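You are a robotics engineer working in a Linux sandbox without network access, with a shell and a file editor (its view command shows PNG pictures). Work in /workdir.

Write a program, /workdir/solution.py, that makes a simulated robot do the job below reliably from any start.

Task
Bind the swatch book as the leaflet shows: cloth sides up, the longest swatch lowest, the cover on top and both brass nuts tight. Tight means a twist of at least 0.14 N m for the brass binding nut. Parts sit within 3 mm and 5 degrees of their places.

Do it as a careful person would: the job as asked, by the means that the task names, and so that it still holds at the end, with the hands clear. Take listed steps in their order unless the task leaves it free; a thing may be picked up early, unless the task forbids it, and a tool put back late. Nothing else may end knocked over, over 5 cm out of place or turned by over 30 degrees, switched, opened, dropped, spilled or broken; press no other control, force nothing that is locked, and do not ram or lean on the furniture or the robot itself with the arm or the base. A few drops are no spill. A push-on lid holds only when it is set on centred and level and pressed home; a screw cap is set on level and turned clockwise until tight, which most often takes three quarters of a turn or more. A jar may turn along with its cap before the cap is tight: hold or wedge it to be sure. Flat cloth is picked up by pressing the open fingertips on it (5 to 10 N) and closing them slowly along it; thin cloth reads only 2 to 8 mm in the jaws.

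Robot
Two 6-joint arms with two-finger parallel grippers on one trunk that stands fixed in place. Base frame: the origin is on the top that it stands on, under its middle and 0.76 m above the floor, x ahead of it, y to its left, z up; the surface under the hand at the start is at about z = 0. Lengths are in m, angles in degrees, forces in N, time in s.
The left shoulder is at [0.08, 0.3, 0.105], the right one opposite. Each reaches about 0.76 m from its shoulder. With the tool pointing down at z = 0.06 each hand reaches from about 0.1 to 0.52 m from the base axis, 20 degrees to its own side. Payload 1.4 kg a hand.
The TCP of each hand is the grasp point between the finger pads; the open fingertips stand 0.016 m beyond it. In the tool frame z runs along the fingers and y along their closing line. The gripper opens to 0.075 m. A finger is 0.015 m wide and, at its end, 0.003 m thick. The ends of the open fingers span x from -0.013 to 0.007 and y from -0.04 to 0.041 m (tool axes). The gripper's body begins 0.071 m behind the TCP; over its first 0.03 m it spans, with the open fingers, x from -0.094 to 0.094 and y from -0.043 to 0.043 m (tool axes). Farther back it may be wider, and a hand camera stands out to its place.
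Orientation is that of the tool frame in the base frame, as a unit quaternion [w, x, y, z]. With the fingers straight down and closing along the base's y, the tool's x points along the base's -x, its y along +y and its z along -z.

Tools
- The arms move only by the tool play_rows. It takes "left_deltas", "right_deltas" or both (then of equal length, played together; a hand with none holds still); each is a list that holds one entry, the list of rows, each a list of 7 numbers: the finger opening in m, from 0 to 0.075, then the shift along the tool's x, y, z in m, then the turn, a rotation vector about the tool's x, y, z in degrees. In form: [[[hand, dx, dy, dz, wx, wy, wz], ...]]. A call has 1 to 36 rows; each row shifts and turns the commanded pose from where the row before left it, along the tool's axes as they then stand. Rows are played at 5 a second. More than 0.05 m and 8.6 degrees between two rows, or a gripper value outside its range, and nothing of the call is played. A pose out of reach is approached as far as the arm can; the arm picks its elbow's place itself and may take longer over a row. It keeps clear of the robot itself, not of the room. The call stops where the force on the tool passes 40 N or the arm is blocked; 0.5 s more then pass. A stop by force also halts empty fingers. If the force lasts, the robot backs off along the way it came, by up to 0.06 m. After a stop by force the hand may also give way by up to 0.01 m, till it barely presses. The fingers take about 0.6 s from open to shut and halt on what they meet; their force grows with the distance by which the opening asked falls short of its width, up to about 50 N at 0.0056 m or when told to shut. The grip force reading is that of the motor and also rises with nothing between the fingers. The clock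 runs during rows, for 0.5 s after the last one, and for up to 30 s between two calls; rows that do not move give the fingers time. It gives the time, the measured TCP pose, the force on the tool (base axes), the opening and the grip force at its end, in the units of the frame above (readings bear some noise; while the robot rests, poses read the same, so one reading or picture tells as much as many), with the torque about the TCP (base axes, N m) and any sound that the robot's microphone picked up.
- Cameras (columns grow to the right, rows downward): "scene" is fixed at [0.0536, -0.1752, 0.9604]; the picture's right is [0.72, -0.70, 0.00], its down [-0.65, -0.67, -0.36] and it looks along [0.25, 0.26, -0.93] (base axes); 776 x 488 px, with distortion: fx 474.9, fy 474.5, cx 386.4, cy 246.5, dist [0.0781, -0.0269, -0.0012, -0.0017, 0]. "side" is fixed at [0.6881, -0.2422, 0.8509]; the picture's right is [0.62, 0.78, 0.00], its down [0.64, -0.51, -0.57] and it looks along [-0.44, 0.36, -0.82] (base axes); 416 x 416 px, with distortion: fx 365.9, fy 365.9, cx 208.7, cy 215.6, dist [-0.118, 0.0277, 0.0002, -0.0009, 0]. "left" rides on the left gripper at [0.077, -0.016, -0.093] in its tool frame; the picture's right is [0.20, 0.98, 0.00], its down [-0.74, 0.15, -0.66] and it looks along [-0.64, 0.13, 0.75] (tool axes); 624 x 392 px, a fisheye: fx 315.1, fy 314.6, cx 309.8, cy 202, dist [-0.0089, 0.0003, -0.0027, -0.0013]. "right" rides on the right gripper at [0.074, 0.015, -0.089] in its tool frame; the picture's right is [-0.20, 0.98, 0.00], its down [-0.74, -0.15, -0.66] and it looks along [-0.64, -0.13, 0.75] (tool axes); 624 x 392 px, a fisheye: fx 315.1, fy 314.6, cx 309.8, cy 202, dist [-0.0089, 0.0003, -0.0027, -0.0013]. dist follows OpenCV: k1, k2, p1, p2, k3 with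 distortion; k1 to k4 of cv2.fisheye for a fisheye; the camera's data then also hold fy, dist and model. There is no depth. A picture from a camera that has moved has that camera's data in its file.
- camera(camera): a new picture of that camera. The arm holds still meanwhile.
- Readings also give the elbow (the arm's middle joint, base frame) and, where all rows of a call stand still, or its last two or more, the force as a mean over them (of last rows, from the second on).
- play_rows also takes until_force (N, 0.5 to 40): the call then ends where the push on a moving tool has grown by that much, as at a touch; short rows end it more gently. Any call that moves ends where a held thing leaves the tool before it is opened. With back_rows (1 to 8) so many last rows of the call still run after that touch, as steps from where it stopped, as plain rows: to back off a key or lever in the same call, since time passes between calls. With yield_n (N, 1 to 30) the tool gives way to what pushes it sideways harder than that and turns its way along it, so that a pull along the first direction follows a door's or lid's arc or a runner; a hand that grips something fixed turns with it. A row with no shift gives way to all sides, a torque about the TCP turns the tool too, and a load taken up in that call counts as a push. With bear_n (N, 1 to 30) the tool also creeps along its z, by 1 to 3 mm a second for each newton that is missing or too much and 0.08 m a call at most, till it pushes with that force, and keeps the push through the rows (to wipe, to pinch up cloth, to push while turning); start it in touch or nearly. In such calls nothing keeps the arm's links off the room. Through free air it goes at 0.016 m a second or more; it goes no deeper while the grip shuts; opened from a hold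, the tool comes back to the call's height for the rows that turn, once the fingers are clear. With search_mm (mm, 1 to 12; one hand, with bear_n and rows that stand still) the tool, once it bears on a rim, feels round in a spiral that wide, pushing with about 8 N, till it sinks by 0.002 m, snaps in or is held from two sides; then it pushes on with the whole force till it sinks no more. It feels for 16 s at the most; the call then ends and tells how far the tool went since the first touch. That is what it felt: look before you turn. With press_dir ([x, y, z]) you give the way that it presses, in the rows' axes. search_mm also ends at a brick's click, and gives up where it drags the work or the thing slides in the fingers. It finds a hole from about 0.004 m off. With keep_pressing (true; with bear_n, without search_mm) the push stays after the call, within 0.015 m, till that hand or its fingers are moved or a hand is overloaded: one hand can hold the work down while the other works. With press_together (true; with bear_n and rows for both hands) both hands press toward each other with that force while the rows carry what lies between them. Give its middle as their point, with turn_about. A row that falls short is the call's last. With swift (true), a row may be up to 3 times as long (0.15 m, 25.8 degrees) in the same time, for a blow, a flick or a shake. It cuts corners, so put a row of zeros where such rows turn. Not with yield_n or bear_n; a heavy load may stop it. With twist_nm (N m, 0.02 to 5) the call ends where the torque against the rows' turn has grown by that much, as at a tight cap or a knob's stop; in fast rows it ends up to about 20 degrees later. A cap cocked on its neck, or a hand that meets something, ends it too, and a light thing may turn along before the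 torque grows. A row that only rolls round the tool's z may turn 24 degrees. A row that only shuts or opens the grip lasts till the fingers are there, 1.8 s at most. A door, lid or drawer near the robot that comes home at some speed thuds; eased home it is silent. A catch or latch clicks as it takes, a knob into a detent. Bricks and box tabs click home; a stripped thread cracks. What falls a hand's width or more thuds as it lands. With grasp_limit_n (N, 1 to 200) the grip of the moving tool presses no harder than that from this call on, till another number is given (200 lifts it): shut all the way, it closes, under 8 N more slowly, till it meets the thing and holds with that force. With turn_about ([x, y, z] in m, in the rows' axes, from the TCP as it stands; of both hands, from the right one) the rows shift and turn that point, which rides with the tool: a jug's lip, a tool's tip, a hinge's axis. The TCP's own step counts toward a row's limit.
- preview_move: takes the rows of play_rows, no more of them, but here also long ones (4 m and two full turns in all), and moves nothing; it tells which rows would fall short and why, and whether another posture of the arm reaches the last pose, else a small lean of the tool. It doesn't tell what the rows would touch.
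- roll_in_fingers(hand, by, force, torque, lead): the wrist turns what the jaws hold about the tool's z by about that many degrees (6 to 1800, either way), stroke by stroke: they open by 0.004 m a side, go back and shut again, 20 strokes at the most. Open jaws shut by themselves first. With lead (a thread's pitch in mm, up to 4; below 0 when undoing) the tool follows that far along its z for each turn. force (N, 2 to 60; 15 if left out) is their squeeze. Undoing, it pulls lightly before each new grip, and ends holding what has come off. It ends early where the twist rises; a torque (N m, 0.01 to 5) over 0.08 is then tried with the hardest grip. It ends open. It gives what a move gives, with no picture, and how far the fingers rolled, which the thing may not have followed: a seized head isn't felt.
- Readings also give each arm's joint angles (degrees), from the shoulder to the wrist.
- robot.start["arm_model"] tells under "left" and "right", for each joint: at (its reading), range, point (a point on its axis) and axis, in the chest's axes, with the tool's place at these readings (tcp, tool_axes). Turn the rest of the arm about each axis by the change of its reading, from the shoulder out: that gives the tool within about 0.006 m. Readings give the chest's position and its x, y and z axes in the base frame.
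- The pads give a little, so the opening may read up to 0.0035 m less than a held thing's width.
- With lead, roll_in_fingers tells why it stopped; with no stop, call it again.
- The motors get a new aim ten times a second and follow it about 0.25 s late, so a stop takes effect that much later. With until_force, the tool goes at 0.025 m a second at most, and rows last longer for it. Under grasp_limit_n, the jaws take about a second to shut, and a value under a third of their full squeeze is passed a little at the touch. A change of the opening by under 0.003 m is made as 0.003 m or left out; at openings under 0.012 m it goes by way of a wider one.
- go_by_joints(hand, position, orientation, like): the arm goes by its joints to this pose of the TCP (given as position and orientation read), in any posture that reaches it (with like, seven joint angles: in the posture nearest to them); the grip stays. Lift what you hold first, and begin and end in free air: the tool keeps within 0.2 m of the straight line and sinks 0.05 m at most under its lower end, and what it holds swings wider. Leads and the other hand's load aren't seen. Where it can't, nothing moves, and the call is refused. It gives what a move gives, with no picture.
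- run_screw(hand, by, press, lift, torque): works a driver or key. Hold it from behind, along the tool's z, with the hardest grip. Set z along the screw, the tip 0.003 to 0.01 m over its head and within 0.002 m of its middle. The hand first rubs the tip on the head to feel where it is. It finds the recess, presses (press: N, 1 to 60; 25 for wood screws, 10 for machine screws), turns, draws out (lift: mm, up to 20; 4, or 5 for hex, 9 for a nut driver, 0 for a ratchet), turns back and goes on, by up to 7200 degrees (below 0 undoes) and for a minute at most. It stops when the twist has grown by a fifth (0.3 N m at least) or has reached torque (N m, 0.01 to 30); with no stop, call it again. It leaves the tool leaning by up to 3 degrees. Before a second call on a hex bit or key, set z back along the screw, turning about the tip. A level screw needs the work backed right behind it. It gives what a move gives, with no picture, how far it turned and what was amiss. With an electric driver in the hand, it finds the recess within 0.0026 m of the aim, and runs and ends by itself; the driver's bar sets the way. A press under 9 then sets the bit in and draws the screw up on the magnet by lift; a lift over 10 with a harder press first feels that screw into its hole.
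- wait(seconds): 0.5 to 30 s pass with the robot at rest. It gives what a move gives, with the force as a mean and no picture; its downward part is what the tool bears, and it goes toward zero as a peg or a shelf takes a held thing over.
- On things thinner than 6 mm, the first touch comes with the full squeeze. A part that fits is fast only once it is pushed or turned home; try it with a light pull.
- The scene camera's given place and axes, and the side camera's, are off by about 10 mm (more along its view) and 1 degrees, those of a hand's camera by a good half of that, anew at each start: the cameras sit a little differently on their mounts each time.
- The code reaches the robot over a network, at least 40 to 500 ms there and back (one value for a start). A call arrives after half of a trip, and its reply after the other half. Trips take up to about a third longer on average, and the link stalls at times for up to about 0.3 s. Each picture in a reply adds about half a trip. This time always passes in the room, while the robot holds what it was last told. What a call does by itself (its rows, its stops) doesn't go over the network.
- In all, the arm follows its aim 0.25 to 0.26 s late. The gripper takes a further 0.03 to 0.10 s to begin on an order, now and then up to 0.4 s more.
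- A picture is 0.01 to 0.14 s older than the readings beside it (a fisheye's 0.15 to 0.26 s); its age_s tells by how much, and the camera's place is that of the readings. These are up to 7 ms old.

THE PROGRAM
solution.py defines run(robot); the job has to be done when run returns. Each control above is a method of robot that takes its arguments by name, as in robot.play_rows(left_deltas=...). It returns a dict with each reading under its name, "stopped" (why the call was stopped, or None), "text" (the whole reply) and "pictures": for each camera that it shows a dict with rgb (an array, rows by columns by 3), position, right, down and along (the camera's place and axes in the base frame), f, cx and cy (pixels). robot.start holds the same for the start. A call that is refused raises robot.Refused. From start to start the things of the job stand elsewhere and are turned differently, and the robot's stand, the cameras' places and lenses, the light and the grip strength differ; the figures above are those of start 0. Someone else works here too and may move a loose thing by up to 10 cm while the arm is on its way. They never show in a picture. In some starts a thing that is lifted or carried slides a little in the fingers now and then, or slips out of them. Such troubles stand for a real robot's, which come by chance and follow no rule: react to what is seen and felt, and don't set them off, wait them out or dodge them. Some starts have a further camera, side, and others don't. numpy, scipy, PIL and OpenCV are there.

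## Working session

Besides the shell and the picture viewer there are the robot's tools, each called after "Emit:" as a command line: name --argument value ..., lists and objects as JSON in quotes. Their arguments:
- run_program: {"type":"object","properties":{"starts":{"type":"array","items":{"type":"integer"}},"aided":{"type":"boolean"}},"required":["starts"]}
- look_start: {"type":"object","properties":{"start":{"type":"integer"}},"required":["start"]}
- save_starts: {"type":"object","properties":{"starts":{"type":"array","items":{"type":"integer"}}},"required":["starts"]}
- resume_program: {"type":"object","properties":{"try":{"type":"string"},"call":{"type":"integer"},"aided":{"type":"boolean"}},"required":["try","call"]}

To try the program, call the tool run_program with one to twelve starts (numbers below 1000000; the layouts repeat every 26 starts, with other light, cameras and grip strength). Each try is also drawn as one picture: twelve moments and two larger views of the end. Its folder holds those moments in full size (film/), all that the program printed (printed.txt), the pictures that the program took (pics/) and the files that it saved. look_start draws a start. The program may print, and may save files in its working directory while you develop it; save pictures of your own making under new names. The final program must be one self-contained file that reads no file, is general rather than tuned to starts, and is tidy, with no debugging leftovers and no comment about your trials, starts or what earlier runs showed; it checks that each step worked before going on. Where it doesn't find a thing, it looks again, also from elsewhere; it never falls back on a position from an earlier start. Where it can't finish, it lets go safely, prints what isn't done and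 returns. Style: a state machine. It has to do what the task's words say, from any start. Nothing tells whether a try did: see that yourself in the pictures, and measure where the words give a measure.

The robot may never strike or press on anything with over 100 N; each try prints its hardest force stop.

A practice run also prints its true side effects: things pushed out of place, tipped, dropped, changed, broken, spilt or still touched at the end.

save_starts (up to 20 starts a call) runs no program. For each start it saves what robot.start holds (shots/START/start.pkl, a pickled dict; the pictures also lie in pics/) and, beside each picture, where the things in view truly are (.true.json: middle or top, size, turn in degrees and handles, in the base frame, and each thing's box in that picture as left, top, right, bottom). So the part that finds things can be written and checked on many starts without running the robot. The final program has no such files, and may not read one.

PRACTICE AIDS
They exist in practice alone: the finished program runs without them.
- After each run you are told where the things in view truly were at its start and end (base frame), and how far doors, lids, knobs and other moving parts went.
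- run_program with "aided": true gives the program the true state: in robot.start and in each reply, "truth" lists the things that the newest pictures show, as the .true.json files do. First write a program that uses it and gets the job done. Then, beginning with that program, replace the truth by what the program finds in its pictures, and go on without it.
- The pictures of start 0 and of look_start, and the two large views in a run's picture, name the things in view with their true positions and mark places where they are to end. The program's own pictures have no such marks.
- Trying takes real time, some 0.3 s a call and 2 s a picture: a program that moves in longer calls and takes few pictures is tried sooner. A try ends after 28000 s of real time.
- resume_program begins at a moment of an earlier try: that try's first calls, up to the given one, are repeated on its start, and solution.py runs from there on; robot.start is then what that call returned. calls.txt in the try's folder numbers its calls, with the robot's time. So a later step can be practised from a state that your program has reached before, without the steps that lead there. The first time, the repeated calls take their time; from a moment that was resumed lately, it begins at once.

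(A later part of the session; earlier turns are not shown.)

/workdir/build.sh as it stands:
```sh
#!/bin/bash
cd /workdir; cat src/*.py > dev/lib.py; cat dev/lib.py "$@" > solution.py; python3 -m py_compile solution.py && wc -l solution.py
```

```bash
cd /workdir && cat src/e_parts.py && sed -n 1,300p src/f_binder.py
```

```text
# --------------------------------------------------------------------------------------------
# The parts, and how the hand takes them. A grip is the tool's pose in the part's frame.
# --------------------------------------------------------------------------------------------

def pinch(x, depth, yaw, pitch):
    """The grip that has the fingertips this deep below the part's top face."""
    return flat(x, 0, -depth, yaw) @ DOWNWARD @ turn(y=pitch) @ shift(z=-FINGERTIP)


def fingertip_height(tool):
    return carry(tool, FINGER_EDGES[:2])[:, 2].min()


class Room:
    """A map of how far each place on the bench is from the nearest of some points."""
    CELL = 3 * MM

    def __init__(self, points):
        self.map = np.ones([int((high - low) / self.CELL) for low, high in BENCH], np.uint8)
        self.map[self.cells(points)] = 0
        self.map = cv2.distanceTransform(self.map, cv2.DIST_L2, 5) * self.CELL

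    def cells(self, points):
        return tuple(np.clip((points[..., axis] - low) / self.CELL, 0, self.map.shape[axis] - 1).astype(int)
                     for axis, (low, _) in enumerate(BENCH))

    def around(self, points):
        return self.map[self.cells(points)].min(-1)


class Plate:
    """A swatch or the cover; `layer` counts up from the book's back."""
    width, height, gap, squeeze, size_doubt = WIDTH, THICKNESS, WIDE_OPEN, 25, 0.002
    levels, level_doubt = (THICKNESS, REST_TOP + THICKNESS), 4.5 * MM
    posts, bores, sink = (0, 1), HOLES, 3.2 * MM
    find = staticmethod(find_plates)

    def __init__(self, layer):
        self.length, is_cover = LENGTHS[layer], layer == len(LENGTHS) - 1
        self.name = "the cover" if is_cover else f"the swatch of {self.length / MM:.0f} mm"
        self.middle = SPINE + self.length / 2
        self.seat = shift(z=stack_top(layer + 1))
        self.outline = cover_outline if is_cover else partial(plate_outline, self.length)
        self.body = box_edges((SPINE, SPINE + self.length), (-WIDTH / 2, WIDTH / 2), (-THICKNESS, 0))
        self.footprint = patch((SPINE, SPINE + self.length), WIDTH / 2 + 12 * MM)

    def grips(self, frame, room):
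        """Across the plate, from either end, with their costs: the best reach between the rest's rails."""
        deep = min(THICKNESS + 3 * MM, (frame @ shift(self.middle))[2, 3] + 0.5 * MM)
        for offset, pitch, yaw in product((0, -0.03, 0.03, -0.05, 0.05), (0, -8, 8, -15, 15, -21, 21), (0, np.pi)):
            if abs(offset) < self.length / 2 - 0.012:
                depth = THICKNESS if abs(offset) == 0.03 else deep
                for roll in (0, -6, 6) if depth > THICKNESS + 2 * MM else (0,):
                    grip = turn(x=roll * DEG) @ pinch(self.middle + offset, depth, yaw, pitch * DEG)
                    yield frame, grip, abs(pitch) + 18 * bool(offset) - 20 * abs(offset) + 100 * bool(roll)

    def shows(self, fit):
        return fit.share("near", "far") > 0.7 and fit.share(*EDGES) > 0.7 and fit.count(*EDGES) > 35


class Nut:
    """A binding nut, for the post with this index."""
    length, width, height, gap, squeeze, size_doubt = 0.0, 2 * NUT_RADIUS, NUT_HEIGHT, 40 * MM, 200, 0.025
    turning_gap, light_squeeze, ample_twist, least_twist = 35 * MM, 15, 0.22, 0.16
    levels, level_doubt = (NUT_HEIGHT,), 9 * MM
    middle, depth, bores, sink = 0.0, 10.5 * MM, (0.0,), 2.4 * MM
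    find, outline = staticmethod(find_nuts), staticmethod(nut_outline)
    body = np.vstack([arc((0, 0, z), NUT_RADIUS, 16)[:, :3] for z in (-NUT_HEIGHT, 0)])
    footprint, turning_grip = patch((-NUT_RADIUS, NUT_RADIUS), NUT_RADIUS), pinch(0, depth, 0, 0)

    def __init__(self, post):
        self.name = ("the first nut", "the second nut")[post]
        self.posts = (post,)
        self.seat = shift(HOLES[post], 0, stack_top(len(LENGTHS)) + NUT_HEIGHT)

    def grips(self, frame, room):
        """From all sides, with their costs: the best keep the fingers off other things."""
        fingers = np.array(list(product((-8 * MM, 4 * MM, 16 * MM), (-25 * MM, 25 * MM), [0])))
        for yaw in np.arange(0, 360, 15) * DEG:
            turned = flat(*frame[:3, 3], yaw)
            cramped = max(0.0, 15 * MM - room.around(carry(turned, fingers)))
            for pitch in (0, -10, 10, -20, 20, -30, 30):
                yield turned, pinch(0, self.depth, 0, pitch * DEG), abs(pitch) + 4 * cramped / MM + 3 * abs(np.cos(yaw))

    def stroke(self, arm, frame):
        """The yaws through which this arm can turn the nut with upright fingers."""
        yaws = sweep(arm, frame, inverse(self.turning_grip))
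        if len(yaws) < 4:
            raise Setback("the arm cannot turn it")
        return yaws

    def shows(self, fit):
        return fit.share("rim") > 0.5 and fit.share("rim", "bore") > 0.55 and fit.count() > 35


def view_of(arm, part, frame, grip):
    """The tool's pose, drawn back from a grip and kept off the arm's base, at which its camera sees the whole part."""
    back = np.sign(grip[0, 0]) * max(0.0, part.length / 2 - 0.04)
    off_middle = (grip @ shift(z=FINGERTIP))[0, 3] - part.middle
    view = frame @ shift(back - off_middle) @ grip @ shift(z=-0.07)
    outward = arm.outward(view)
    return shift(*outward * max(0.0, 0.14 / np.linalg.norm(outward) - 1)) @ view


def stretch(arm, tool):
    """How far a pose lies beyond the arm's easy reach."""
    return max(0.0, np.linalg.norm(arm.outward(tool)) - 0.45)


def centred(held):
    """The hold as it is once the fingers have squared the part up and pushed it to their middle."""
    across = held[:3, 1] * np.sign(held[1, 1])
    squared = PADS @ turn(*np.cross(across, (0, 1, 0))) @ inverse(PADS) @ held
    return shift(y=-squared[1, 3]) @ squared


def upright(held, most):
    """The hold as it would be if the part had swung no farther than this between the pads."""
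    swing = np.arctan2(-held[0, 2], -held[2, 2])
    return PADS @ turn(y=np.clip(swing, -most, most) - swing) @ inverse(PADS) @ held


def sweep(arm, axis, held):
    """The yaws, clockwise, through which this arm can turn a nut on an axis without letting go."""
    middle = np.arctan2(*arm.outward(axis)[1::-1])
    yaws = middle + np.arange(104, -105, -8) * DEG
    good = np.r_[0, [arm.reaches(flat(*axis[:3, 3], yaw) @ inverse(held)) for yaw in yaws], 0]
    first, last = max(np.flatnonzero(np.diff(good)).reshape(-1, 2), key=np.ptp, default=(0, 0))
    return yaws[first:last]


@dataclass
class Plan:
    """How to take a part: directly to its posts, or else to a stopover on the bench, for another grip."""
    arm: Arm
    frame: np.ndarray
    grip: np.ndarray
    direct: bool = True

    @property
    def tool(self):
        return self.frame @ self.grip

    def is_like(self, other):
        return (self.arm is other.arm and apart(self.frame, other.frame) < 0.045
                and angle_between(self.tool, other.tool) < 35 * DEG)


# --------------------------------------------------------------------------------------------
# The job, as a state machine: each state does one step, checks it and returns the next state
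# --------------------------------------------------------------------------------------------

VIEWPOINTS = [(side, np.radians(joints)) for side, joints in (
    ("left", (68, 8, 67, 85, 90, -25)), ("left", (55, -10, 85, 85, 90, -40)), ("left", (20, -20, 95, 85, 90, -70)),
    ("left", (-12, -20, 95, 85, 90, -100)), ("left", (-40, -15, 90, 85, 90, -110)), ("left", (-5, -20, 95, 85, 90, -10)),
    ("left", (15, -20, 95, 85, 90, 90)), ("right", (-55, -10, 85, 85, 90, 40)), ("right", (-25, -20, 95, 85, 90, -90)),
    ("right", (-10, -20, 95, 85, 90, 80)))]
VIEWPOINT_CHANGE = np.radians((-8, 5, -5, 0, 0, 7))
NUDGES = np.array([(0, 0), (0, 0), (-2.5, 0), (2.5, 0), (0, -2.5), (0, 2.5)]) * MM
WIGGLE = np.vstack([arc((0, 0, -5.5 * MM), 2.5 * MM, 10)[:, :3], (0, 0, -6.5 * MM)])
MOST_SETBACKS, MOST_STEPS = 8, 150


class Binder:
    def __init__(self, robot):
        self.robot = robot
        self.arms = {side: Arm(robot, side) for side in ("left", "right")}
        self.arm = self.arms["left"]
        self.todo = [Plate(layer) for layer in range(len(LENGTHS))] + [Nut(post) for post in (0, 1)]
        self.done = []
        self.spots, self.rests, self.failed = [], [], []
        self.back = np.eye(4)
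        self.plan = self.held = self.first_held = self.nut = None
        self.surveys = self.steps = self.setbacks = self.presses = self.turns = self.twists = 0
        self.at_book = False

    def run(self):
        state = self.prepare
        while self.todo and self.setbacks <= MOST_SETBACKS and self.steps <= MOST_STEPS:
            self.steps += 1
            try:
                state = state()
            except (Setback, self.robot.Refused) as trouble:
                print(f"Setback with {self.part.name}: {trouble}")
                self.setbacks += 1
                self.failed += [self.plan] if self.plan else []
                state = self.recover
        self.finish()

    @property
    def part(self):
        return self.todo[0]

    @property
    def layers(self):
        return min(len(self.done), len(LENGTHS))

    def book(self, arm=None):
        return (arm or self.arm).jig @ self.back

    # Looking

    def other(self, arm):
        return next(other for other in self.arms.values() if other is not arm)

    def use(self, arm):
        """Make this the working arm, with the other one out of the way."""
        self.other(arm).park()
        self.arm = arm

    def pictures_all_round(self):
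        change = VIEWPOINT_CHANGE * (0, 1, -1)[self.surveys % 3]
        self.surveys += 1
        for side, joints in VIEWPOINTS:
            self.use(self.arms[side])
            self.arm.swing(joints + change)
            yield self.arm.look()
        self.arm.park()
        for camera in {"scene", "side"} & set(self.robot.start["pictures"]):
            yield Picture(self.robot.camera(camera=camera)["pictures"][camera])

    def is_bound(self, spot, eye):
        """Whether a sight is that of the book itself."""
        if spot.length == 0:
            places = [self.book() @ part.seat for part in self.done[len(LENGTHS):]]
        elif abs(np.sin(yaw_of(spot.frame) - yaw_of(self.book()))) < 0.2:
            places = [self.book() @ shift(x, 0, stack_top(self.layers)) for x in np.arange(-0.03, 0.13, 0.01)]
        else:
            places = []
        ray = (spot.frame - eye)[:3, 3] / spot.distance
        return any(np.linalg.norm(np.cross(ray, (place - eye)[:3, 3])) < 8 * MM + 0.025 * spot.distance
                   and (spot.distance > 0.28 or spot.frame[2, 3] < place[2, 3] + 20 * MM) for place in places)

    def notice(self, picture, finders, height=0.012):
        """Note the loose parts in a picture; nearer sights overrule farther ones."""
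        seen = []
        for spot in (spot for find in finders for spot in find(picture, height)):
            if spot.frame[0, 3] > LEAFLET_FOOT + 0.035 or self.is_bound(spot, picture.eye):
                continue
            same = [old for old in self.spots if (old.length == 0) == (spot.length == 0)
                    and apart(old.frame, spot.frame) < 0.015 + 0.04 * max(old.distance, spot.distance)]
            if not any(old in seen or (np.isnan(old.length), old.distance) < (np.isnan(spot.length), spot.distance)
                       for old in same):
                self.spots = [old for old in self.spots if old not in same] + [spot]
                seen.append(spot)
        return seen

    def forget(self, frame):
        self.spots = [spot for spot in self.spots
                      if apart(spot.frame, frame) > 0.03 or spot.mismatch(self.part) == np.inf]

    def see_book(self, picture, parts):
        """Calibrate on the jig, then measure the posts: the book, which bears these parts, has some play in it."""
        arm, camera, layers = self.arm, inverse(picture.eye), min(len(parts), len(LENGTHS))
        hiding = [] if self.held is None else [carry(inverse(arm.mount) @ self.held, self.part.body)]
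        bound = [carry(camera @ self.book() @ part.seat, part.body) for part in parts]
        doubt = spread(DEG, DEG, 4 * MM, 3 * MM)
        fit = picture.fit(jig_outline, camera @ arm.jig, doubt, 6, picture.without(*hiding, *bound))
        if fit.share() > 0.65 and fit.count() > 30:
            arm.learn(picture, fit)
        outline = partial(posts_outline, layers, range(len(parts) - layers, len(HOLES)))
        guess, mask = inverse(picture.eye) @ self.book(), picture.without(*hiding, *bound[layers:])
        starts = guess, picture.best_shift(outline, guess, np.eye(3)[:2], 4 * MM, 0.5 * MM, mask)
        fit = picture.best_fit(outline, guess, spread(0.1 * DEG, DEG, 2 * MM, 0.2 * MM), 3, starts, mask)
        if fit.share() > 0.65 and min(fit.count(f"post {post}") for post in self.part.posts) > 14:
            self.back = levelled(inverse(arm.jig) @ picture.eye @ fit.in_camera @ shift(z=POST_TOP), 0)

    def measure_held(self, picture):
        """Measure how the part lies in the fingers, for it may have slid or swung; tell whether it shows."""
        arm, part = self.arm, self.part
        mask = picture.clear if isinstance(part, Plate) else picture.lens
        guess, pads = inverse(arm.mount) @ self.held, inverse(self.held) @ PADS
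        lever = adjoint(pads)
        doubt = lever @ np.diag(np.square([1.5 * DEG, 20 * DEG, 1.5 * DEG, 15 * MM, 1.5 * MM, 15 * MM])) @ lever.T
        starts = [guess] + [picture.best_shift(part.outline, guess @ pads @ turn(y=swing * DEG) @ inverse(pads),
                                               pads[:3, [0, 2]].T, 12 * MM, MM, mask) for swing in (0, -7, 7, -15, 15, -25, 25)]
        fit = picture.best_fit(part.outline, guess, doubt, 4, starts, mask)
        if part.shows(fit):
            expected = inverse(arm.mount) @ self.first_held
            slide = np.linalg.norm((fit.in_camera - expected)[:3, 3])
            mostly_down = spread(1, 1, 0.5 * MM + 0.1 * slide, 0.5 * MM + slide)
            self.held = arm.mount @ fit.drawn_to(expected, mostly_down, part.size_doubt)
        return part.shows(fit)

    def see_held(self):
        picture = self.arm.look()
        if not (self.is_holding() and self.measure_held(picture)):
            raise Setback("it is not in the fingers as it should be")
        return picture

    def see_nut(self, height_doubt):
        """Measure the nut on its post; tell whether it is there."""
        picture, part = self.arm.look(), self.part
        to_go = max(0.0, THREAD_TURNS - self.turns) * THREAD_PITCH
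        expected = inverse(picture.eye) @ self.book() @ part.seat @ shift(z=to_go)
        starts = [expected @ shift(z=height) for height in np.arange(-4, 9, 2) * MM]
        fit = max((picture.fit(part.outline, start, spread(DEG, 0.1 * DEG, 2 * MM, 2 * MM), 5, picture.lens) for start in starts),
                  key=lambda fit: fit.score)
        nut = picture.eye @ fit.drawn_to(expected, spread(1, 1, 1.2 * MM, height_doubt), part.size_doubt)
        self.nut = levelled(nut, nut[2, 3])
        return part.shows(fit) and apart(nut, self.book() @ part.seat) < 5 * MM

    def is_holding(self):
        return self.arm.jaws == 0 and abs(self.arm.opening - self.part.width) < 5 * MM

    # Planning

    def room(self, apart_from=None):
        """The room between what is known to stand on the bench, save the part at this frame."""
        points = [carry(self.arm.jig @ shift(JIG_MIDDLE), patch((-0.125, 0.125), 0.043)), *self.rests,
                  patch((-0.06, 0.06), 0.06), patch((LEAFLET_FOOT + 0.01, LEAFLET_FOOT + 0.02), 0.6)]
        points += [arm.points[0] + patch((-0.06, 0.04), 0.1) for arm in self.arms.values()]
        points += [spot.footprint() for spot in self.spots
                   if apart_from is None or apart(spot.frame, apart_from) > 10 * MM]
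        return Room(np.vstack(points))

    def is_clear(self, arm, *goals):
        """Whether the robot itself, with the other arm parked, lets the hand go to these poses and a little beyond."""
        other, outward = self.other(arm), arm.outward(goals[-1])
        beyond = shift(*4 * MM * unit(outward) * np.sign(np.linalg.norm(outward) - 0.25))
        away = [] if other.is_parked else other.sketch(other.FOLDED, other.parked)
        there = arm.sketch(*(arm.posture(beyond @ goal)[0] for goal in goals), short_rows=18)
        rows = {f"{other.side}_deltas": [away + [[other.jaws] + [0] * 6] * len(there)],
                f"{arm.side}_deltas": [[[arm.jaws] + [0] * 6] * len(away) + there]}
        return "would meet" not in self.robot.preview_move(**rows)["text"]

    def entry(self, arm, held, margin):
        """Where the part is when it just touches the tips of its posts; None if the arm cannot work there."""
        part = self.part
        seat = self.book(arm) @ part.seat
        if not arm.jig_sights or tilt_of(held @ DOWNWARD) > 26 * DEG or abs(inverse(held)[0, 3] - part.middle) > 22 * MM:
            return None
        if isinstance(part, Nut) and len(sweep(arm, seat, inverse(part.turning_grip))) < 20:
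            return None
        for yaw in sweep(arm, seat, held)[:-8] if isinstance(part, Nut) else [yaw_of(seat)]:
            entry = flat(*seat[:2, 3], POST_TOP + part.height, yaw)
            stations = levelled(entry, seat[2, 3]), shift(z=0.03) @ entry
            if arm.reaches(*(station @ inverse(held) for station in stations), margin=margin):
                return entry
        return None

    def plans(self, frame, room, kept=None):
        """All ways to take the part from this place, the best first. A cost of 1 is a degree of lean."""
        plans = []
        for (turned, grip, cost), arm in product(self.part.grips(frame, room), self.arms.values()):
            plan = Plan(arm, turned, grip)
            cost += 2.5 * arm.overreach(plan.tool) / MM + 0.25 * stretch(arm, plan.tool) / MM
            cost += 3 * (arm is not self.arm) + 30 * (kept is not None and not plan.is_like(kept))
            cost += 55 * max(0, sum(map(plan.is_like, self.failed)) - 1)
            plans += [(cost + 0.25 * stretch(arm, arm.jig @ self.part.seat @ grip) / MM, plan),
                      (cost + 50, replace(plan, direct=False))]
        return [plan for _, plan in sorted(plans, key=itemgetter(0))]

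    def works(self, plan):
        arm, tool = plan.arm, plan.tool
        stations = view_of(arm, self.part, plan.frame, plan.grip), shift(z=0.035) @ tool, tool, shift(z=0.075) @ tool
        return (arm.reaches(*stations) and not (plan.direct and self.entry(arm, inverse(plan.grip), 4 * DEG) is None)
                and self.is_clear(arm, *stations))

    def free_places(self, room):
        """Where the part could lie on the bench, first with much room, near the jig and in line with it."""
        part, jig, places = self.part, self.arm.jig, []
        middles = np.array(list(product(np.arange(0.12, 0.47, 0.015), np.arange(-0.1, 0.4, 0.02), [0])))
        for yaw in np.arange(-165, 181, 15) * DEG:
            turned = flat(0, 0, part.height, yaw_of(jig) + yaw) @ shift(-part.middle)
            rooms = np.minimum(room.around(middles[:, None] + carry(turned, part.footprint)), 35 * MM)
            costs = 0.05 * np.linalg.norm(middles - jig[:3, 3], axis=1) + 0.005 * abs(yaw) - rooms
            places += [(costs[index], shift(*middles[index]) @ turned) for index in np.flatnonzero(rooms > 10 * MM)]
        return [place for _, place in sorted(places, key=itemgetter(0))]

    def stopovers(self, arm, held, handy):
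        """The free places where this arm can set the part down; from handy ones the next grip can bind it."""
        room = self.room()
        for place in self.free_places(room):
            stations = shift(z=0.08) @ place @ inverse(held), place @ inverse(held)
            if not arm.overreach(stations[1]) and arm.reaches(*stations):
                onward = [plan for plan in self.plans(place, room) if plan.direct][:20]
                if (not handy or any(map(self.works, onward))) and self.is_clear(arm, *stations):
                    yield place

    def plan_for(self, frame, kept=None):
        """The best plan that works; at a pinch, one that only gets the part to another place."""
        detours = []
        for plan in self.plans(frame, self.room(frame), kept):
            if (plan.direct or not any(map(plan.is_like, detours))) and self.works(plan):
                if plan.direct or next(self.stopovers(plan.arm, inverse(plan.grip), True), None) is not None:
                    return plan
                detours.append(plan)
        if not detours:
            self.forget(frame)
            raise Setback("no arm can take it from where it lies")
        return detours[0]

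    # States: getting ready

    def prepare(self):
        for arm in self.arms.values():
            if not arm.learn_mount(arm.picture_from(self.robot.start["pictures"][arm.side])):
                arm.swing(arm.FOLDED)
                arm.learn_mount(arm.look())
        return self.locate_jig

    def locate_jig(self):
        left, right = self.arms.values()
        for picture in chain([Picture(self.robot.start["pictures"]["scene"])], self.pictures_all_round()):
            if fit := find_jig(picture):
                self.calibrate_on_jig(left, levelled(picture.eye @ fit.in_camera, 0))
                if left.jig_sights:
                    self.calibrate_on_jig(right, left.jig)
                    return self.survey
        raise Setback("the jig is not to be seen")

    def calibrate_on_jig(self, arm, guess):
        """Look at the jig from three sides."""
        self.use(arm)
        if not arm.jig_sights:
            arm.first_jig = guess
        for yaw in (0, 35, -35, 180, 145, 215):
            middle = arm.jig @ flat(JIG_MIDDLE, 0, 0, yaw * DEG) @ DOWNWARD
            views = [lifted(middle @ turn(y=pitch * DEG) @ shift(0.08, 0, -0.11)) for pitch in (0, -12, -24, 12)]
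            if arm.jig_sights < 3 and (views := list(filter(arm.reaches, views))):
                arm.swing_to(views[0])
                picture = arm.look()
                if fit := find_jig(picture):
                    arm.learn(picture, fit)

    def survey(self):
        """Look all round: at first for the whole kit, later only for the part that is missing."""
        if self.setbacks > MOST_SETBACKS / 2:
            self.spots = []
        from_scratch = not self.spots
        for picture in self.pictures_all_round():
            self.notice(picture, (find_plates, find_nuts))
            found = any(spot.mismatch(self.part) < 6 * MM for spot in self.spots)
            if found and (not from_scratch or sum(np.isfinite(spot.length) for spot in self.spots) >= len(self.todo)):
                break
        if all(spot.mismatch(self.part) == np.inf for spot in self.spots):
            raise Setback("it is not to be seen")
        return self.choose

    # States: fetching a part

    def choose(self):
        spot = min(self.spots, key=lambda spot: spot.mismatch(self.part) + 0.01 * spot.distance, default=None)
        if spot is None or spot.mismatch(self.part) == np.inf:
            return self.survey
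        self.plan = self.plan_for(spot.frame if spot.distance < 0.28 else levelled(spot.frame, self.part.levels[-1]))
        return self.approach
```

```bash
cd /workdir && sed -n 300,620p src/f_binder.py; cat dev/dbg.py dev/log.py
```

```text
        return self.approach

    def approach(self):
        """Look at the part from close by: it may be another one, or have been moved."""
        part, plan, arm = self.part, self.plan, self.plan.arm
        self.use(arm)
        arm.jaws = part.gap
        arm.swing_to(view_of(arm, part, plan.frame, plan.grip))
        picture = arm.look()
        self.forget(plan.frame)
        seen = self.notice(picture, [part.find], max(0.012, plan.frame[2, 3] - 0.004))
        spot = min((spot for spot in seen if spot.mismatch(part) < 6 * MM), key=lambda spot: apart(spot.frame, plan.frame), default=None)
        if spot is None:
            raise Setback("it is not where it was seen")
        if apart(spot.frame, plan.frame) > 0.04:
            return self.choose
        spot.frame = self.measure(picture, spot.frame, ROUGHLY)
        self.plan = self.plan_for(spot.frame, plan)
        return self.grasp if self.plan.is_like(plan) else self.approach

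    def measure(self, picture, frame, doubt):
        """The part's pose from a near picture; one that lies level also calibrates the arm."""
        part, guess = self.part, inverse(picture.eye) @ frame
        starts = guess, picture.best_shift(part.outline, guess, np.eye(3)[:2], 8 * MM, MM)
        fit = picture.best_fit(part.outline, guess, doubt, 5, starts)
        if not part.shows(fit):
            raise Setback("it is no longer under the hand")
        frame = picture.eye @ fit.in_camera
        level = min(part.levels, key=lambda level: abs(level - frame[2, 3]))
        if self.arm.jig_sights and abs(level - frame[2, 3]) < part.level_doubt and tilt_of(frame) < 7 * DEG:
            if isinstance(part, Plate):
                self.arm.learn(picture, fit, level)
            expected = inverse(picture.eye) @ levelled(frame, level)
            frame = picture.eye @ fit.drawn_to(expected, spread(1, 1, 1, MM), part.size_doubt)
            if abs(level - frame[2, 3]) < 3 * MM and (isinstance(part, Nut) or tilt_of(frame) < 3 * DEG):
                frame = levelled(frame, (level + frame[2, 3]) / 2)
        return frame

    def grasp(self):
        arm, part, plan = self.arm, self.part, self.plan
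        above, close = (arm.posture(shift(z=height) @ plan.tool)[0] for height in (0.035, 0.018))
        arm.travel(arm.curve(arm.joints, above) + [close], 2)
        frame = self.measure(arm.look(), plan.frame, spread(DEG, DEG, 4 * MM, 2 * MM))
        arm.glide(shift(z=0.012) @ frame @ plan.grip, frame @ plan.grip, step=4 * MM)
        self.forget(frame)
        arm.set_jaws(0.0, grasp_limit_n=part.squeeze)
        if not self.is_holding():
            raise Setback("the fingers did not close on it")
        self.held = self.first_held = centred(inverse(arm.tool) @ frame)
        if isinstance(part, Plate) and frame[2, 3] > REST_TOP:
            self.rests.append(carry(frame @ shift(part.middle), patch((-0.04, 0.04), 0.042)))
        arm.glide(shift(z=0.01) @ arm.tool, lifted(arm.tool), step=0.015)
        return self.line_up if plan.direct else self.set_down

    def set_down(self):
        """Put the part on a free place of the bench, or else back where it lay, to be taken anew."""
        arm, part = self.arm, self.part
        self.at_book = False
        self.measure_held(arm.look())
        held = upright(self.held, 22 * DEG)
        place = next(chain(self.stopovers(arm, held, True), self.stopovers(arm, held, False), [self.plan.frame]))
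        arm.swing_to(shift(z=0.075) @ place @ inverse(held))
        self.measure_held(arm.look())
        self.lower_and_let_go(place, place[2, 3] - part.height)
        arm.rise(0.02)
        self.notice(arm.look(), [part.find])
        if all(spot.mismatch(part) > 6 * MM or apart(spot.frame, place) > 0.03 for spot in self.spots):
            self.spots.append(Spot(part.length, place, 0.2))
        return self.choose

    def lower_and_let_go(self, place, floor):
        """Lower the part onto its place, or as near as the fingertips allow above this height."""
        arm = self.arm
        tool = place @ inverse(upright(self.held, 26 * DEG))
        tool = shift(z=max(0.0, floor - fingertip_height(tool))) @ tool
        arm.glide(blend(tool, arm.tool, 0.25), step=6 * MM, hold=0)
        arm.glide(tool, step=3 * MM)
        arm.set_jaws(self.part.width + 12 * MM)
        self.held = None

    # States: binding it

    def line_up(self):
        """Carry the part to beside its posts, where the camera sees past it, and measure both."""
        arm, part = self.arm, self.part
        picture = self.see_held()
        entry = self.over_posts((0, 0)) @ self.held
        mask = picture.without(carry(inverse(arm.mount) @ self.held, part.body))
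        posts = np.array([(HOLES[post] + x, y, z) for post in part.posts for x, y in ((-5 * MM, 0), (5 * MM, 0), (0, -5 * MM), (0, 5 * MM))
                          for z in (POST_TOP - 10 * MM, POST_TOP)])

        def worth(offset):
            eye = beside(offset) @ arm.mount
            in_view = picture.sample(mask, picture.project(carry(inverse(eye) @ self.book(), posts)), cv2.INTER_NEAREST)
            slant = apart(eye, entry) / (eye[2, 3] - POST_TOP)
            return in_view.mean() - 3 * np.hypot(*offset) - 0.2 * slant

        def beside(offset, height=14 * MM):
            return entry @ shift(*offset, height) @ inverse(self.held)

        def way_in(offset):
            """In line with the way on to the posts, so that the joints' play is the same in both places."""
            return beside(1.3 * offset, 29 * MM), beside(offset, 20 * MM), beside(offset)

        offsets = map(np.array, product(np.arange(-0.06, 0.031, 0.015), np.arange(-0.06, 0.061, 0.01)))
        ways = map(way_in, sorted(offsets, key=worth, reverse=True))
        first, *rest = next((way for way in ways if arm.reaches(*way)), way_in(np.zeros(2)))
        arm.swing_to(first)
        self.at_book = True
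        arm.glide(*rest, step=8 * MM, hold=2)
        self.see_book(self.see_held(), self.done)
        return self.thread

    def over_posts(self, nudge):
        """The tool's pose at which the part, nudged sideways, just touches the tips of its posts."""
        entry = self.entry(self.arm, self.held, 1.5 * DEG)
        if entry is None:
            raise Setback("it has slid too far in the fingers")
        return entry @ shift(*nudge) @ inverse(self.held)

    def is_threaded(self):
        self.see_held()
        part, frame = self.part, self.arm.tool @ self.held
        bores = carry(frame, [(x, 0, -part.height) for x in part.bores])
        return bores[:, 2].max() < POST_TOP - part.sink and apart(frame, self.book() @ part.seat) < 5 * MM

    def thread(self):
        """Lower the part over the tips of its posts, wiggling it if need be, until they have entered it."""
        arm = self.arm
        for nudge in NUDGES:
            tool = self.over_posts(nudge)
            arm.glide(shift(z=10 * MM) @ tool, shift(z=4 * MM) @ tool, step=8 * MM)
            self.see_book(self.see_held(), self.done)
            tool = self.over_posts(nudge)
            arm.settle(shift(z=3 * MM) @ tool)
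            for points in ([WIGGLE[-1]], WIGGLE):
                arm.glide(*(shift(*point) @ tool for point in points), step=1.7 * MM, hold=2)
                if self.is_threaded():
                    return self.lay_down if isinstance(self.part, Plate) else self.start_nut
            arm.glide(shift(z=12 * MM) @ arm.tool, step=4 * MM)
        raise Setback("it does not go onto the posts")

    def lay_down(self):
        self.lower_and_let_go(self.book() @ self.part.seat, stack_top(self.layers) + 0.5 * MM)
        return self.inspect

    def view_book(self, grip):
        """Draw the open hand back from the book and take a picture of the part's place."""
        arm, part = self.arm, self.part
        arm.jaws = part.gap
        view = view_of(arm, part, self.book() @ part.seat, grip)
        arm.glide(shift(z=max(0.0, view[2, 3] - arm.tool[2, 3])) @ arm.tool, view, hold=2)
        return arm.look()

    def lies_flat(self, picture):
        """Whether the plate shows at its place, with its cloth ending where it should; pressing adds to the evidence."""
        part, guess = self.part, inverse(picture.eye) @ self.book() @ self.part.seat
        starts = [guess] + [picture.best_shift(part.outline, guess @ turn(z=yaw * DEG), np.eye(3)[:2], 1.5 * MM, 0.5 * MM)
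                            for yaw in (0, -1.5, 1.5)]
        fit = picture.best_fit(part.outline, guess, spread(0.3 * DEG, 1.2 * DEG, 0.8 * MM, 0.4 * MM), 3, starts)
        error = inverse(guess) @ fit.in_camera
        rise = np.abs(carry(error, part.body) - part.body)[:, 2].max()
        length = Face(picture, fit.in_camera, (-45, 165), (-26, 27)).cloth_end(19, 24) - SPINE
        return (np.hypot(*error[:2, 3]) < 3 * MM and rise < 2.5 * MM and fit.share("near", "far") > 0.4
                and abs(length - part.length) < (2.6 + 0.7 * self.presses) * MM
                and fit.share("hole 0", "hole 1") > 0.35 - 0.1 * self.presses)

    def inspect(self):
        part = self.part
        picture = self.view_book(self.plan.grip)
        self.see_book(picture, self.done + [part])
        if self.lies_flat(picture):
            return self.tick_off()
        loose = self.notice(picture, [find_plates], stack_top(self.layers) + 5 * MM)
        if self.presses >= 2 or any(spot.mismatch(part) < 6 * MM for spot in loose):
            self.at_book = False
            raise Setback("it is not in its place")
        return self.press

    def press(self):
        """Push a plate that hangs on the posts down, with a fingertip on either side of them."""
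        arm = self.arm
        self.presses += 1
        tool = self.book() @ self.part.seat @ shift(-self.part.middle, 0, 0) @ self.plan.grip
        tool = shift(z=self.part.seat[2, 3] + MM - fingertip_height(tool)) @ tool
        arm.jaws = 32 * MM
        arm.glide(shift(z=POST_TOP - self.part.seat[2, 3] + 15 * MM) @ tool)
        arm.follow(arm.straight(tool, step=4 * MM), until_force=12)
        arm.glide(shift(z=POST_TOP - self.part.seat[2, 3] + 15 * MM) @ tool)
        return self.inspect

    def tick_off(self):
        self.done.append(self.todo.pop(0))
        self.steps = self.setbacks = self.presses = self.turns = self.twists = 0
        self.at_book, self.plan, self.failed = False, None, []
        return self.choose

    # States: screwing a nut on

    def turn_nut(self, step, **options):
        """Shut the fingers on the nut and turn it clockwise as far as the wrist goes."""
        arm, held = self.arm, inverse(self.arm.tool) @ self.nut
        held[1, 3] = 0
        yaws = sweep(arm, self.nut, held)
        room = wrapped(yaw_of(self.nut) - yaws.mean()) + np.ptp(yaws) / 2 if len(yaws) else 0
        if room < 20 * DEG:
            raise Setback("the arm cannot turn it")
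        angles = np.linspace(0, room, int(np.ceil(room / step)) + 1)[1:]
        tools = [self.nut @ flat(0, 0, -0.5 * MM - THREAD_PITCH * angle / (2 * np.pi), -angle) @ inverse(held) for angle in angles]
        arm.jaws, roll = 0.0, arm.joints[-1]
        arm.follow(arm.straight(*tools, angle=step + DEG), 1, **options)
        self.turns += abs(arm.joints[-1] - roll) / (2 * np.pi)
        self.nut = arm.tool @ held
        if not self.is_holding():
            raise Setback("the fingers did not close on it")

    def start_nut(self):
        nut, self.held, self.turns = self.arm.tool @ self.held, None, 0
        self.nut = levelled(nut, nut[2, 3])
        self.turn_nut(8 * DEG, grasp_limit_n=30)
        return self.wind_back

    def wind_back(self):
        """Let go of the nut and turn the wrist back round it."""
        arm, part = self.arm, self.part
        if arm.stopped:
            arm.let_go(part.turning_gap)
        nut = levelled(self.nut, max(self.nut[2, 3], part.seat[2, 3]))
        grip, yaws = part.turning_grip, part.stroke(arm, nut)
        first = yaws.mean() + wrapped(yaw_of(arm.tool @ inverse(grip)) - yaws.mean())
        steps = np.linspace(first, yaws[0], int(abs(yaws[0] - first) / (18 * DEG)) + 2)
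        path = arm.straight(*(flat(*nut[:3, 3], yaw) @ grip for yaw in steps), angle=19 * DEG)
        arm.jaws = part.turning_gap
        if not arm.follow(path, 2, swift=True):
            raise Setback("the open fingers were stopped beside it")
        arm.retrim(path[-1])
        if not self.see_nut(1.2 * MM):
            raise Setback("it is not on its post")
        self.nut = flat(*self.nut[:3, 3], yaw_of(arm.tool @ inverse(grip)))
        return self.run_down if self.turns < THREAD_TURNS - 1 else self.tighten

    def run_down(self):
        """A quick stroke, with a grip so light that it slips rather than forces the thread."""
        self.turn_nut(16 * DEG, grasp_limit_n=self.part.light_squeeze, swift=True)
        return self.wind_back

    def tighten(self):
        """Slow strokes with a firm grip, until two in a row have ended because the twist rose enough."""
        arm, part = self.arm, self.part
        if self.turns > 2.5 * THREAD_TURNS:
            self.turns = THREAD_TURNS - 2
            raise Setback("it does not get tight")
        twist_nm = part.ample_twist if self.turns < 1.6 * THREAD_TURNS else part.least_twist
        self.turn_nut(6 * DEG, grasp_limit_n=part.squeeze, twist_nm=twist_nm)
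        self.twists = self.twists + 1 if "torque" in (arm.reply["stopped"] or "") else 0
        return self.check_nut if self.twists >= 2 else self.wind_back

    def check_nut(self):
        """A tight nut must also be down on the cover."""
        arm, part = self.arm, self.part
        arm.let_go(part.turning_gap)
        if not self.see_nut(10 * MM) or self.nut[2, 3] > part.seat[2, 3] + 3.5 * MM:
            raise Setback("it is stiff, but not down on the cover")
        arm.rise()
        return self.tick_off()

    def revisit_nut(self):
        """Look whether the nut has stayed on its post, and if so bring the fingers round it again."""
        arm, part = self.arm, self.part
        grip, yaws = part.turning_grip, part.stroke(arm, self.book() @ part.seat)
        arm.jaws = part.turning_gap
        arm.swing_to(shift(z=0.04) @ flat(*(self.book() @ part.seat)[:3, 3], yaws[0]) @ grip)
        if not self.see_nut(10 * MM):
            self.at_book = False
            return self.recover
        tool = flat(*self.nut[:3, 3], yaws[0]) @ grip
        arm.glide(shift(z=0.015) @ tool, tool, step=5 * MM)
        return self.wind_back

    # States: ending

    def recover(self):
        """Get the hand free, and find out where the part is now."""
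        arm = self.arm
        if self.held is not None and self.is_holding():
            arm.rise()
            return self.set_down
        self.held = None
        arm.let_go(self.part.gap)
        arm.rise()
        if self.arms["right"].first_jig is None:
            return self.locate_jig
        if self.at_book:
            return self.inspect if isinstance(self.part, Plate) else self.revisit_nut
        self.notice(arm.look(), [self.part.find])
        return self.choose

    def finish(self):
        """Put down what the hand still holds, get both hands clear, and tell how far the job is."""
        arm, steps = self.arm, []
        if self.todo:
            steps += [arm.rise, self.set_down] if self.held is not None and self.is_holding() else []
            steps += [partial(arm.let_go, self.part.gap), arm.rise]
        for step in steps + [arm.park, self.other(arm).park]:
            try:
                step()
            except (Setback, self.robot.Refused) as trouble:
                print(f"While clearing the hands: {trouble}")
        print("Not done: " + ", ".join(part.name for part in self.todo) if self.todo else "The book is bound.")


def run(robot):
    Binder(robot).run()

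import pickle, time, sys, os
np.set_printoptions(precision=2, suppress=True, linewidth=200)
LOG = sys.stdout if os.environ.get('REPLAY') else open('log.txt', 'w', buffering=1)
def say(*a): print(*a, file=LOG)
def show(T): v = untwist(T); return f"[{v[3]*1e3:.1f} {v[4]*1e3:.1f} {v[5]*1e3:.1f} | {np.degrees(v[0]):.1f} {np.degrees(v[1]):.1f} {np.degrees(v[2]):.1f}]"
def where(T): return f"({T[0,3]*1e3:.1f} {T[1,3]*1e3:.1f} {T[2,3]*1e3:.1f} yaw {np.degrees(yaw_of(T)):.1f} tilt {np.degrees(T[0,2]):.1f} {np.degrees(T[1,2]):.1f})"
def shares(f): return ' '.join(f"{k}:{f.matched[k]}/{f.visible[k]}" for k in f.matched)
def overlay(name, picture, *items, k=2):
    im = cv2.resize(picture.data['rgb'][..., ::-1], None, fx=k, fy=k, interpolation=cv2.INTER_CUBIC)
    for (outline, T), col in zip(items, ((0,255,0),(255,0,255),(255,255,0),(0,0,255))*9):
        X = np.vstack(list(outline(inverse(T)[:3,3]).values()))[:, :3]
        for u in picture.project(carry(T, X)):
            x, y = ((u+.5)*k-.5).round().astype(int); im[max(y,0):max(y+2,0), max(x,0):max(x+2,0)] = col
    cv2.imwrite(name+'.jpg', im)
def extra(r):
    return [x for x in r['text'].split('\n') if not any(x.startswith(k) for k in ('t:','left_','right_','chest','taken','left joints','right joints'))]
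def true_of(robot, key, camera='left'):
    r = robot.camera(camera=camera); return [(x['centre'], x['yaw'], x['tilt']) for x in r.get('truth', []) if key in x['name']]


# ---- dev logging
import copy, os
STATES = 'prepare locate_jig survey choose approach grasp set_down line_up thread lay_down inspect press start_nut wind_back run_down tighten check_nut revisit_nut recover finish'.split()
RECORD = None
MOST_SETBACKS = 5
class Proxy:
    def __init__(s, robot, n=0): s.r, s.n, s.start, s.Refused, s.t, s.truth, s.pics, s._p = robot, n, robot.start, robot.Refused, 0, [], 0, 0
    def __getattr__(s, name):
        def call(**k):
            s.n += 1; r = getattr(s.r, name)(**k); s.t = r.get('t', s.t)
            if RECORD: pickle.dump((s.n, name, {a: b for a, b in k.items() if 'deltas' not in a}, {**r, 'pictures': {c: {**p, 'rgb': None} for c, p in r.get('pictures', {}).items()}}), RECORD); RECORD.flush()
            if name == 'camera': s.truth = r.get('truth', [])
            elif name == 'preview_move': s.previews = getattr(s, '_p', 0) + 1; s._p = s.previews
            elif r['stopped'] or [x for x in extra(r) if x.strip()]: say('    !', s.n, name, {a: b for a, b in k.items() if 'deltas' not in a}, ' / '.join(extra(r))[:300])
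            return r
        return call
def checkpoint(B, name):
    robot = B.robot; B.robot = None
    for a in B.arms.values(): a.robot = None; a.reply = {k: v for k, v in a.reply.items() if k not in ('pictures', 'arm_model')}
    os.makedirs('cp', exist_ok=True); pickle.dump((name, B), open(f'cp/{robot.n}.pkl', 'wb'))
    B.robot = robot
    for a in B.arms.values(): a.robot = robot
def wrap(cls, name, before=None, after=None):
    if not hasattr(cls, name): return
    f = getattr(cls, name)
    def g(self, *a, **k):
        if before: before(self, *a)
        try: r = f(self, *a, **k)
        except Setback as e:
            if name in STATES and after is None and before is not clear: say('  SETBACK', e)
            raise
        if after: after(self, r, *a)
        return r
    g.__name__ = name; setattr(cls, name, g)
def enter(name):
    def before(B):
        say(f"{B.robot.t:6.1f} #{B.robot.n} {name} [{len(B.done)}] {B.arm.side}")
        if not os.environ.get('REPLAY'): checkpoint(B, name)
    return before
for n in STATES: wrap(Binder, n, enter(n))
def truly(B):
    out = []
    for x in B.robot.truth:
        if B.todo and (B.part.length and abs(x['size'][0] - B.part.length) < .002 and 'swatch' in x['name'] or not B.part.length and 'binding nut' in x['name']):
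            out.append(f"TRUE({x['centre'][0]*1e3:.0f} {x['centre'][1]*1e3:.0f} {x['centre'][2]*1e3:.0f} yaw {x['yaw']:.0f} tilt {x['tilt']})")
    return ' '.join(out)
def mid(B, T): return where(T @ shift(B.part.middle, 0, -B.part.height / 2))
LAST = {}
wrap(Picture, 'fit', None, lambda p, r, *a: LAST.setdefault('fits', []).append(r) if len(LAST.get('fits', [])) < 500 else None)
def clear(*a): LAST['fits'] = []
def best(): return max(LAST['fits'], key=lambda f: f.score)
wrap(Binder, 'notice', None, lambda B, r, *a: say('    seen', ' '.join(f"{s.length*1e3:.0f}@({s.frame[0,3]*1e3:.0f},{s.frame[1,3]*1e3:.0f},{s.frame[2,3]*1e3:.0f},{np.degrees(yaw_of(s.frame)):.0f})" for s in r)))
wrap(Binder, 'plan_for', None, lambda B, r, *a: say('    plan', r.arm.side, where(r.frame), 'SR'[int(r.grip[0,0] > 0)], round(np.degrees(np.arcsin(-r.grip[2,0]))), '' if r.direct else 'via stopover', f'over {r.arm.overreach(r.tool)*1e3:.0f}'))
wrap(Binder, 'measure', clear, lambda B, r, *a: say('    measure', mid(B, r), shares(best()), truly(B)))
wrap(Binder, 'measure_held', clear, lambda B, r, p: say('    held', '' if r else 'NOT SEEN', show(B.plan.grip @ B.held @ shift(B.part.middle) @ shift(-B.part.middle)), 'at', show(inverse(B.book() @ B.part.seat) @ B.arm.tool @ B.held), shares(best()), f"op {B.arm.opening*1e3:.1f}", truly(B)))
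def cover_seen(B, r, *a): say('    cover', r, show(B.back), shares(best())); clear()
wrap(Binder, 'see_cover', clear, cover_seen)
wrap(Binder, 'see_book', clear, lambda B, r, *a: say('    book', where(B.arm.jig), 'back', show(B.back), '|', shares(max(LAST['fits'][-2:], key=lambda f: f.score)), truly_back(B)))
def truly_back(B): return ' '.join(f"BACK({x['centre'][0]*1e3:.0f} {x['centre'][1]*1e3:.0f} yaw {x['yaw']:.0f})" for x in B.robot.truth if 'book back' in x['name'])
wrap(Arm, 'settle', None, lambda A, r, goal, *a: say('    settled', show(inverse(goal) @ A.tool), 'trim', np.degrees(A.trim)))
_tick = Binder.tick_off
def tick(B):
    say('    DONE', B.part.name); return _tick(B)
Binder.tick_off = tick
wrap(Binder, 'lies_flat', clear, lambda B, r, p: say('    flat', r, shares(best()), show(inverse(B.book() @ B.part.seat) @ p.eye @ best().in_camera), truly(B)))
def turned(B, r, *a):
    A = B.arm; say('    turned', A.stopped, f'{B.turns:.2f}', where(inverse(B.book() @ B.part.seat) @ B.nut), f'j6 {np.degrees(A.joints[5]):.0f}', 'F', A.force, 'M', A.reply[f'{A.side}_wrist_torque'], f'op {A.opening*1e3:.1f}', A.reply[f'{A.side}_grip_force'])
wrap(Binder, 'turn_nut', None, turned)
wrap(Binder, 'see_nut', clear, lambda B, r, *a: say('    nut', r, where(inverse(B.book() @ B.part.seat) @ B.nut), 'in hand', (inverse(B.arm.tool) @ B.nut)[:3, 3] * 1e3, shares(best()), truly(B)))
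import types
_m = sys.modules['sol'] = types.ModuleType('sol')
for _n in 'Binder Arm Plate Nut Plan Spot Fit Picture plate_outline cover_outline'.split():
    globals()[_n].__module__ = 'sol'; setattr(_m, _n, globals()[_n])
RESUME = None
def run(robot):
    global RECORD
    if not os.environ.get('REPLAY'):
        RECORD = open('replies.pkl', 'wb'); pickle.dump((0, 'start', {}, robot.start), RECORD)
    if RESUME:
        name, B = pickle.load(open(RESUME, 'rb')); B.robot = Proxy(robot, int(os.path.basename(RESUME)[:-4]))
        for a in B.arms.values(): a.robot = B.robot
        B.prepare = getattr(B, name)
        _cp = checkpoint
        def first():
            del B.prepare; return getattr(B, name)
        B.prepare = first
    else: B = Binder(Proxy(robot))
    B.run(); say('END', B.robot.t, B.robot.n, 'previews', B.robot._p, 'todo', len(B.todo))
```

```bash
cd /workdir && ./build.sh && (timeout 280 python3 dev/mock.py 3 2>&1 | tail -5 | cut -c1-200) ; (timeout 280 python3 dev/plan1.py 18 4 9 2>&1 | tail -12 | cut -c1-220)
```

```text
1638 solution.py
    nut True (-0.0 0.0 -3.9 yaw 0.0 tilt 0.0 0.0) in hand [ 2.25 -2.05  8.22] rim:48/48 bore:20/20 wall:22/22 
    DONE the second nut
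 704.8 #407 finish [11] left
The book is bound.
END 714.2 409 0
18 0.19 lS15|lR0 |lS0 |lS0 |lS0 |rR0>0.15,0.10,-90|lS0 |lS0 |lS0 |l-90p-0/27|r0p30/11>0.18,0.16,0 7s pv20 27 166
 4 0.06 rR8 |lR-8@-50>0.15,0.12,-105|lS0 |lS8 |lS0 |rR8 |rR8 |lS0 |lS0 |l90p-0/27|l-75p20/27 5s pv39 27 176
 9 0.06 rR8 |lR-8>0.12,0.12,-15|lS0 |rR8 |lS0 |rR8 |rR8 |lS0 |lS0 |l0p20/27!8|l90p-0/27 8s pv21 27 255
```

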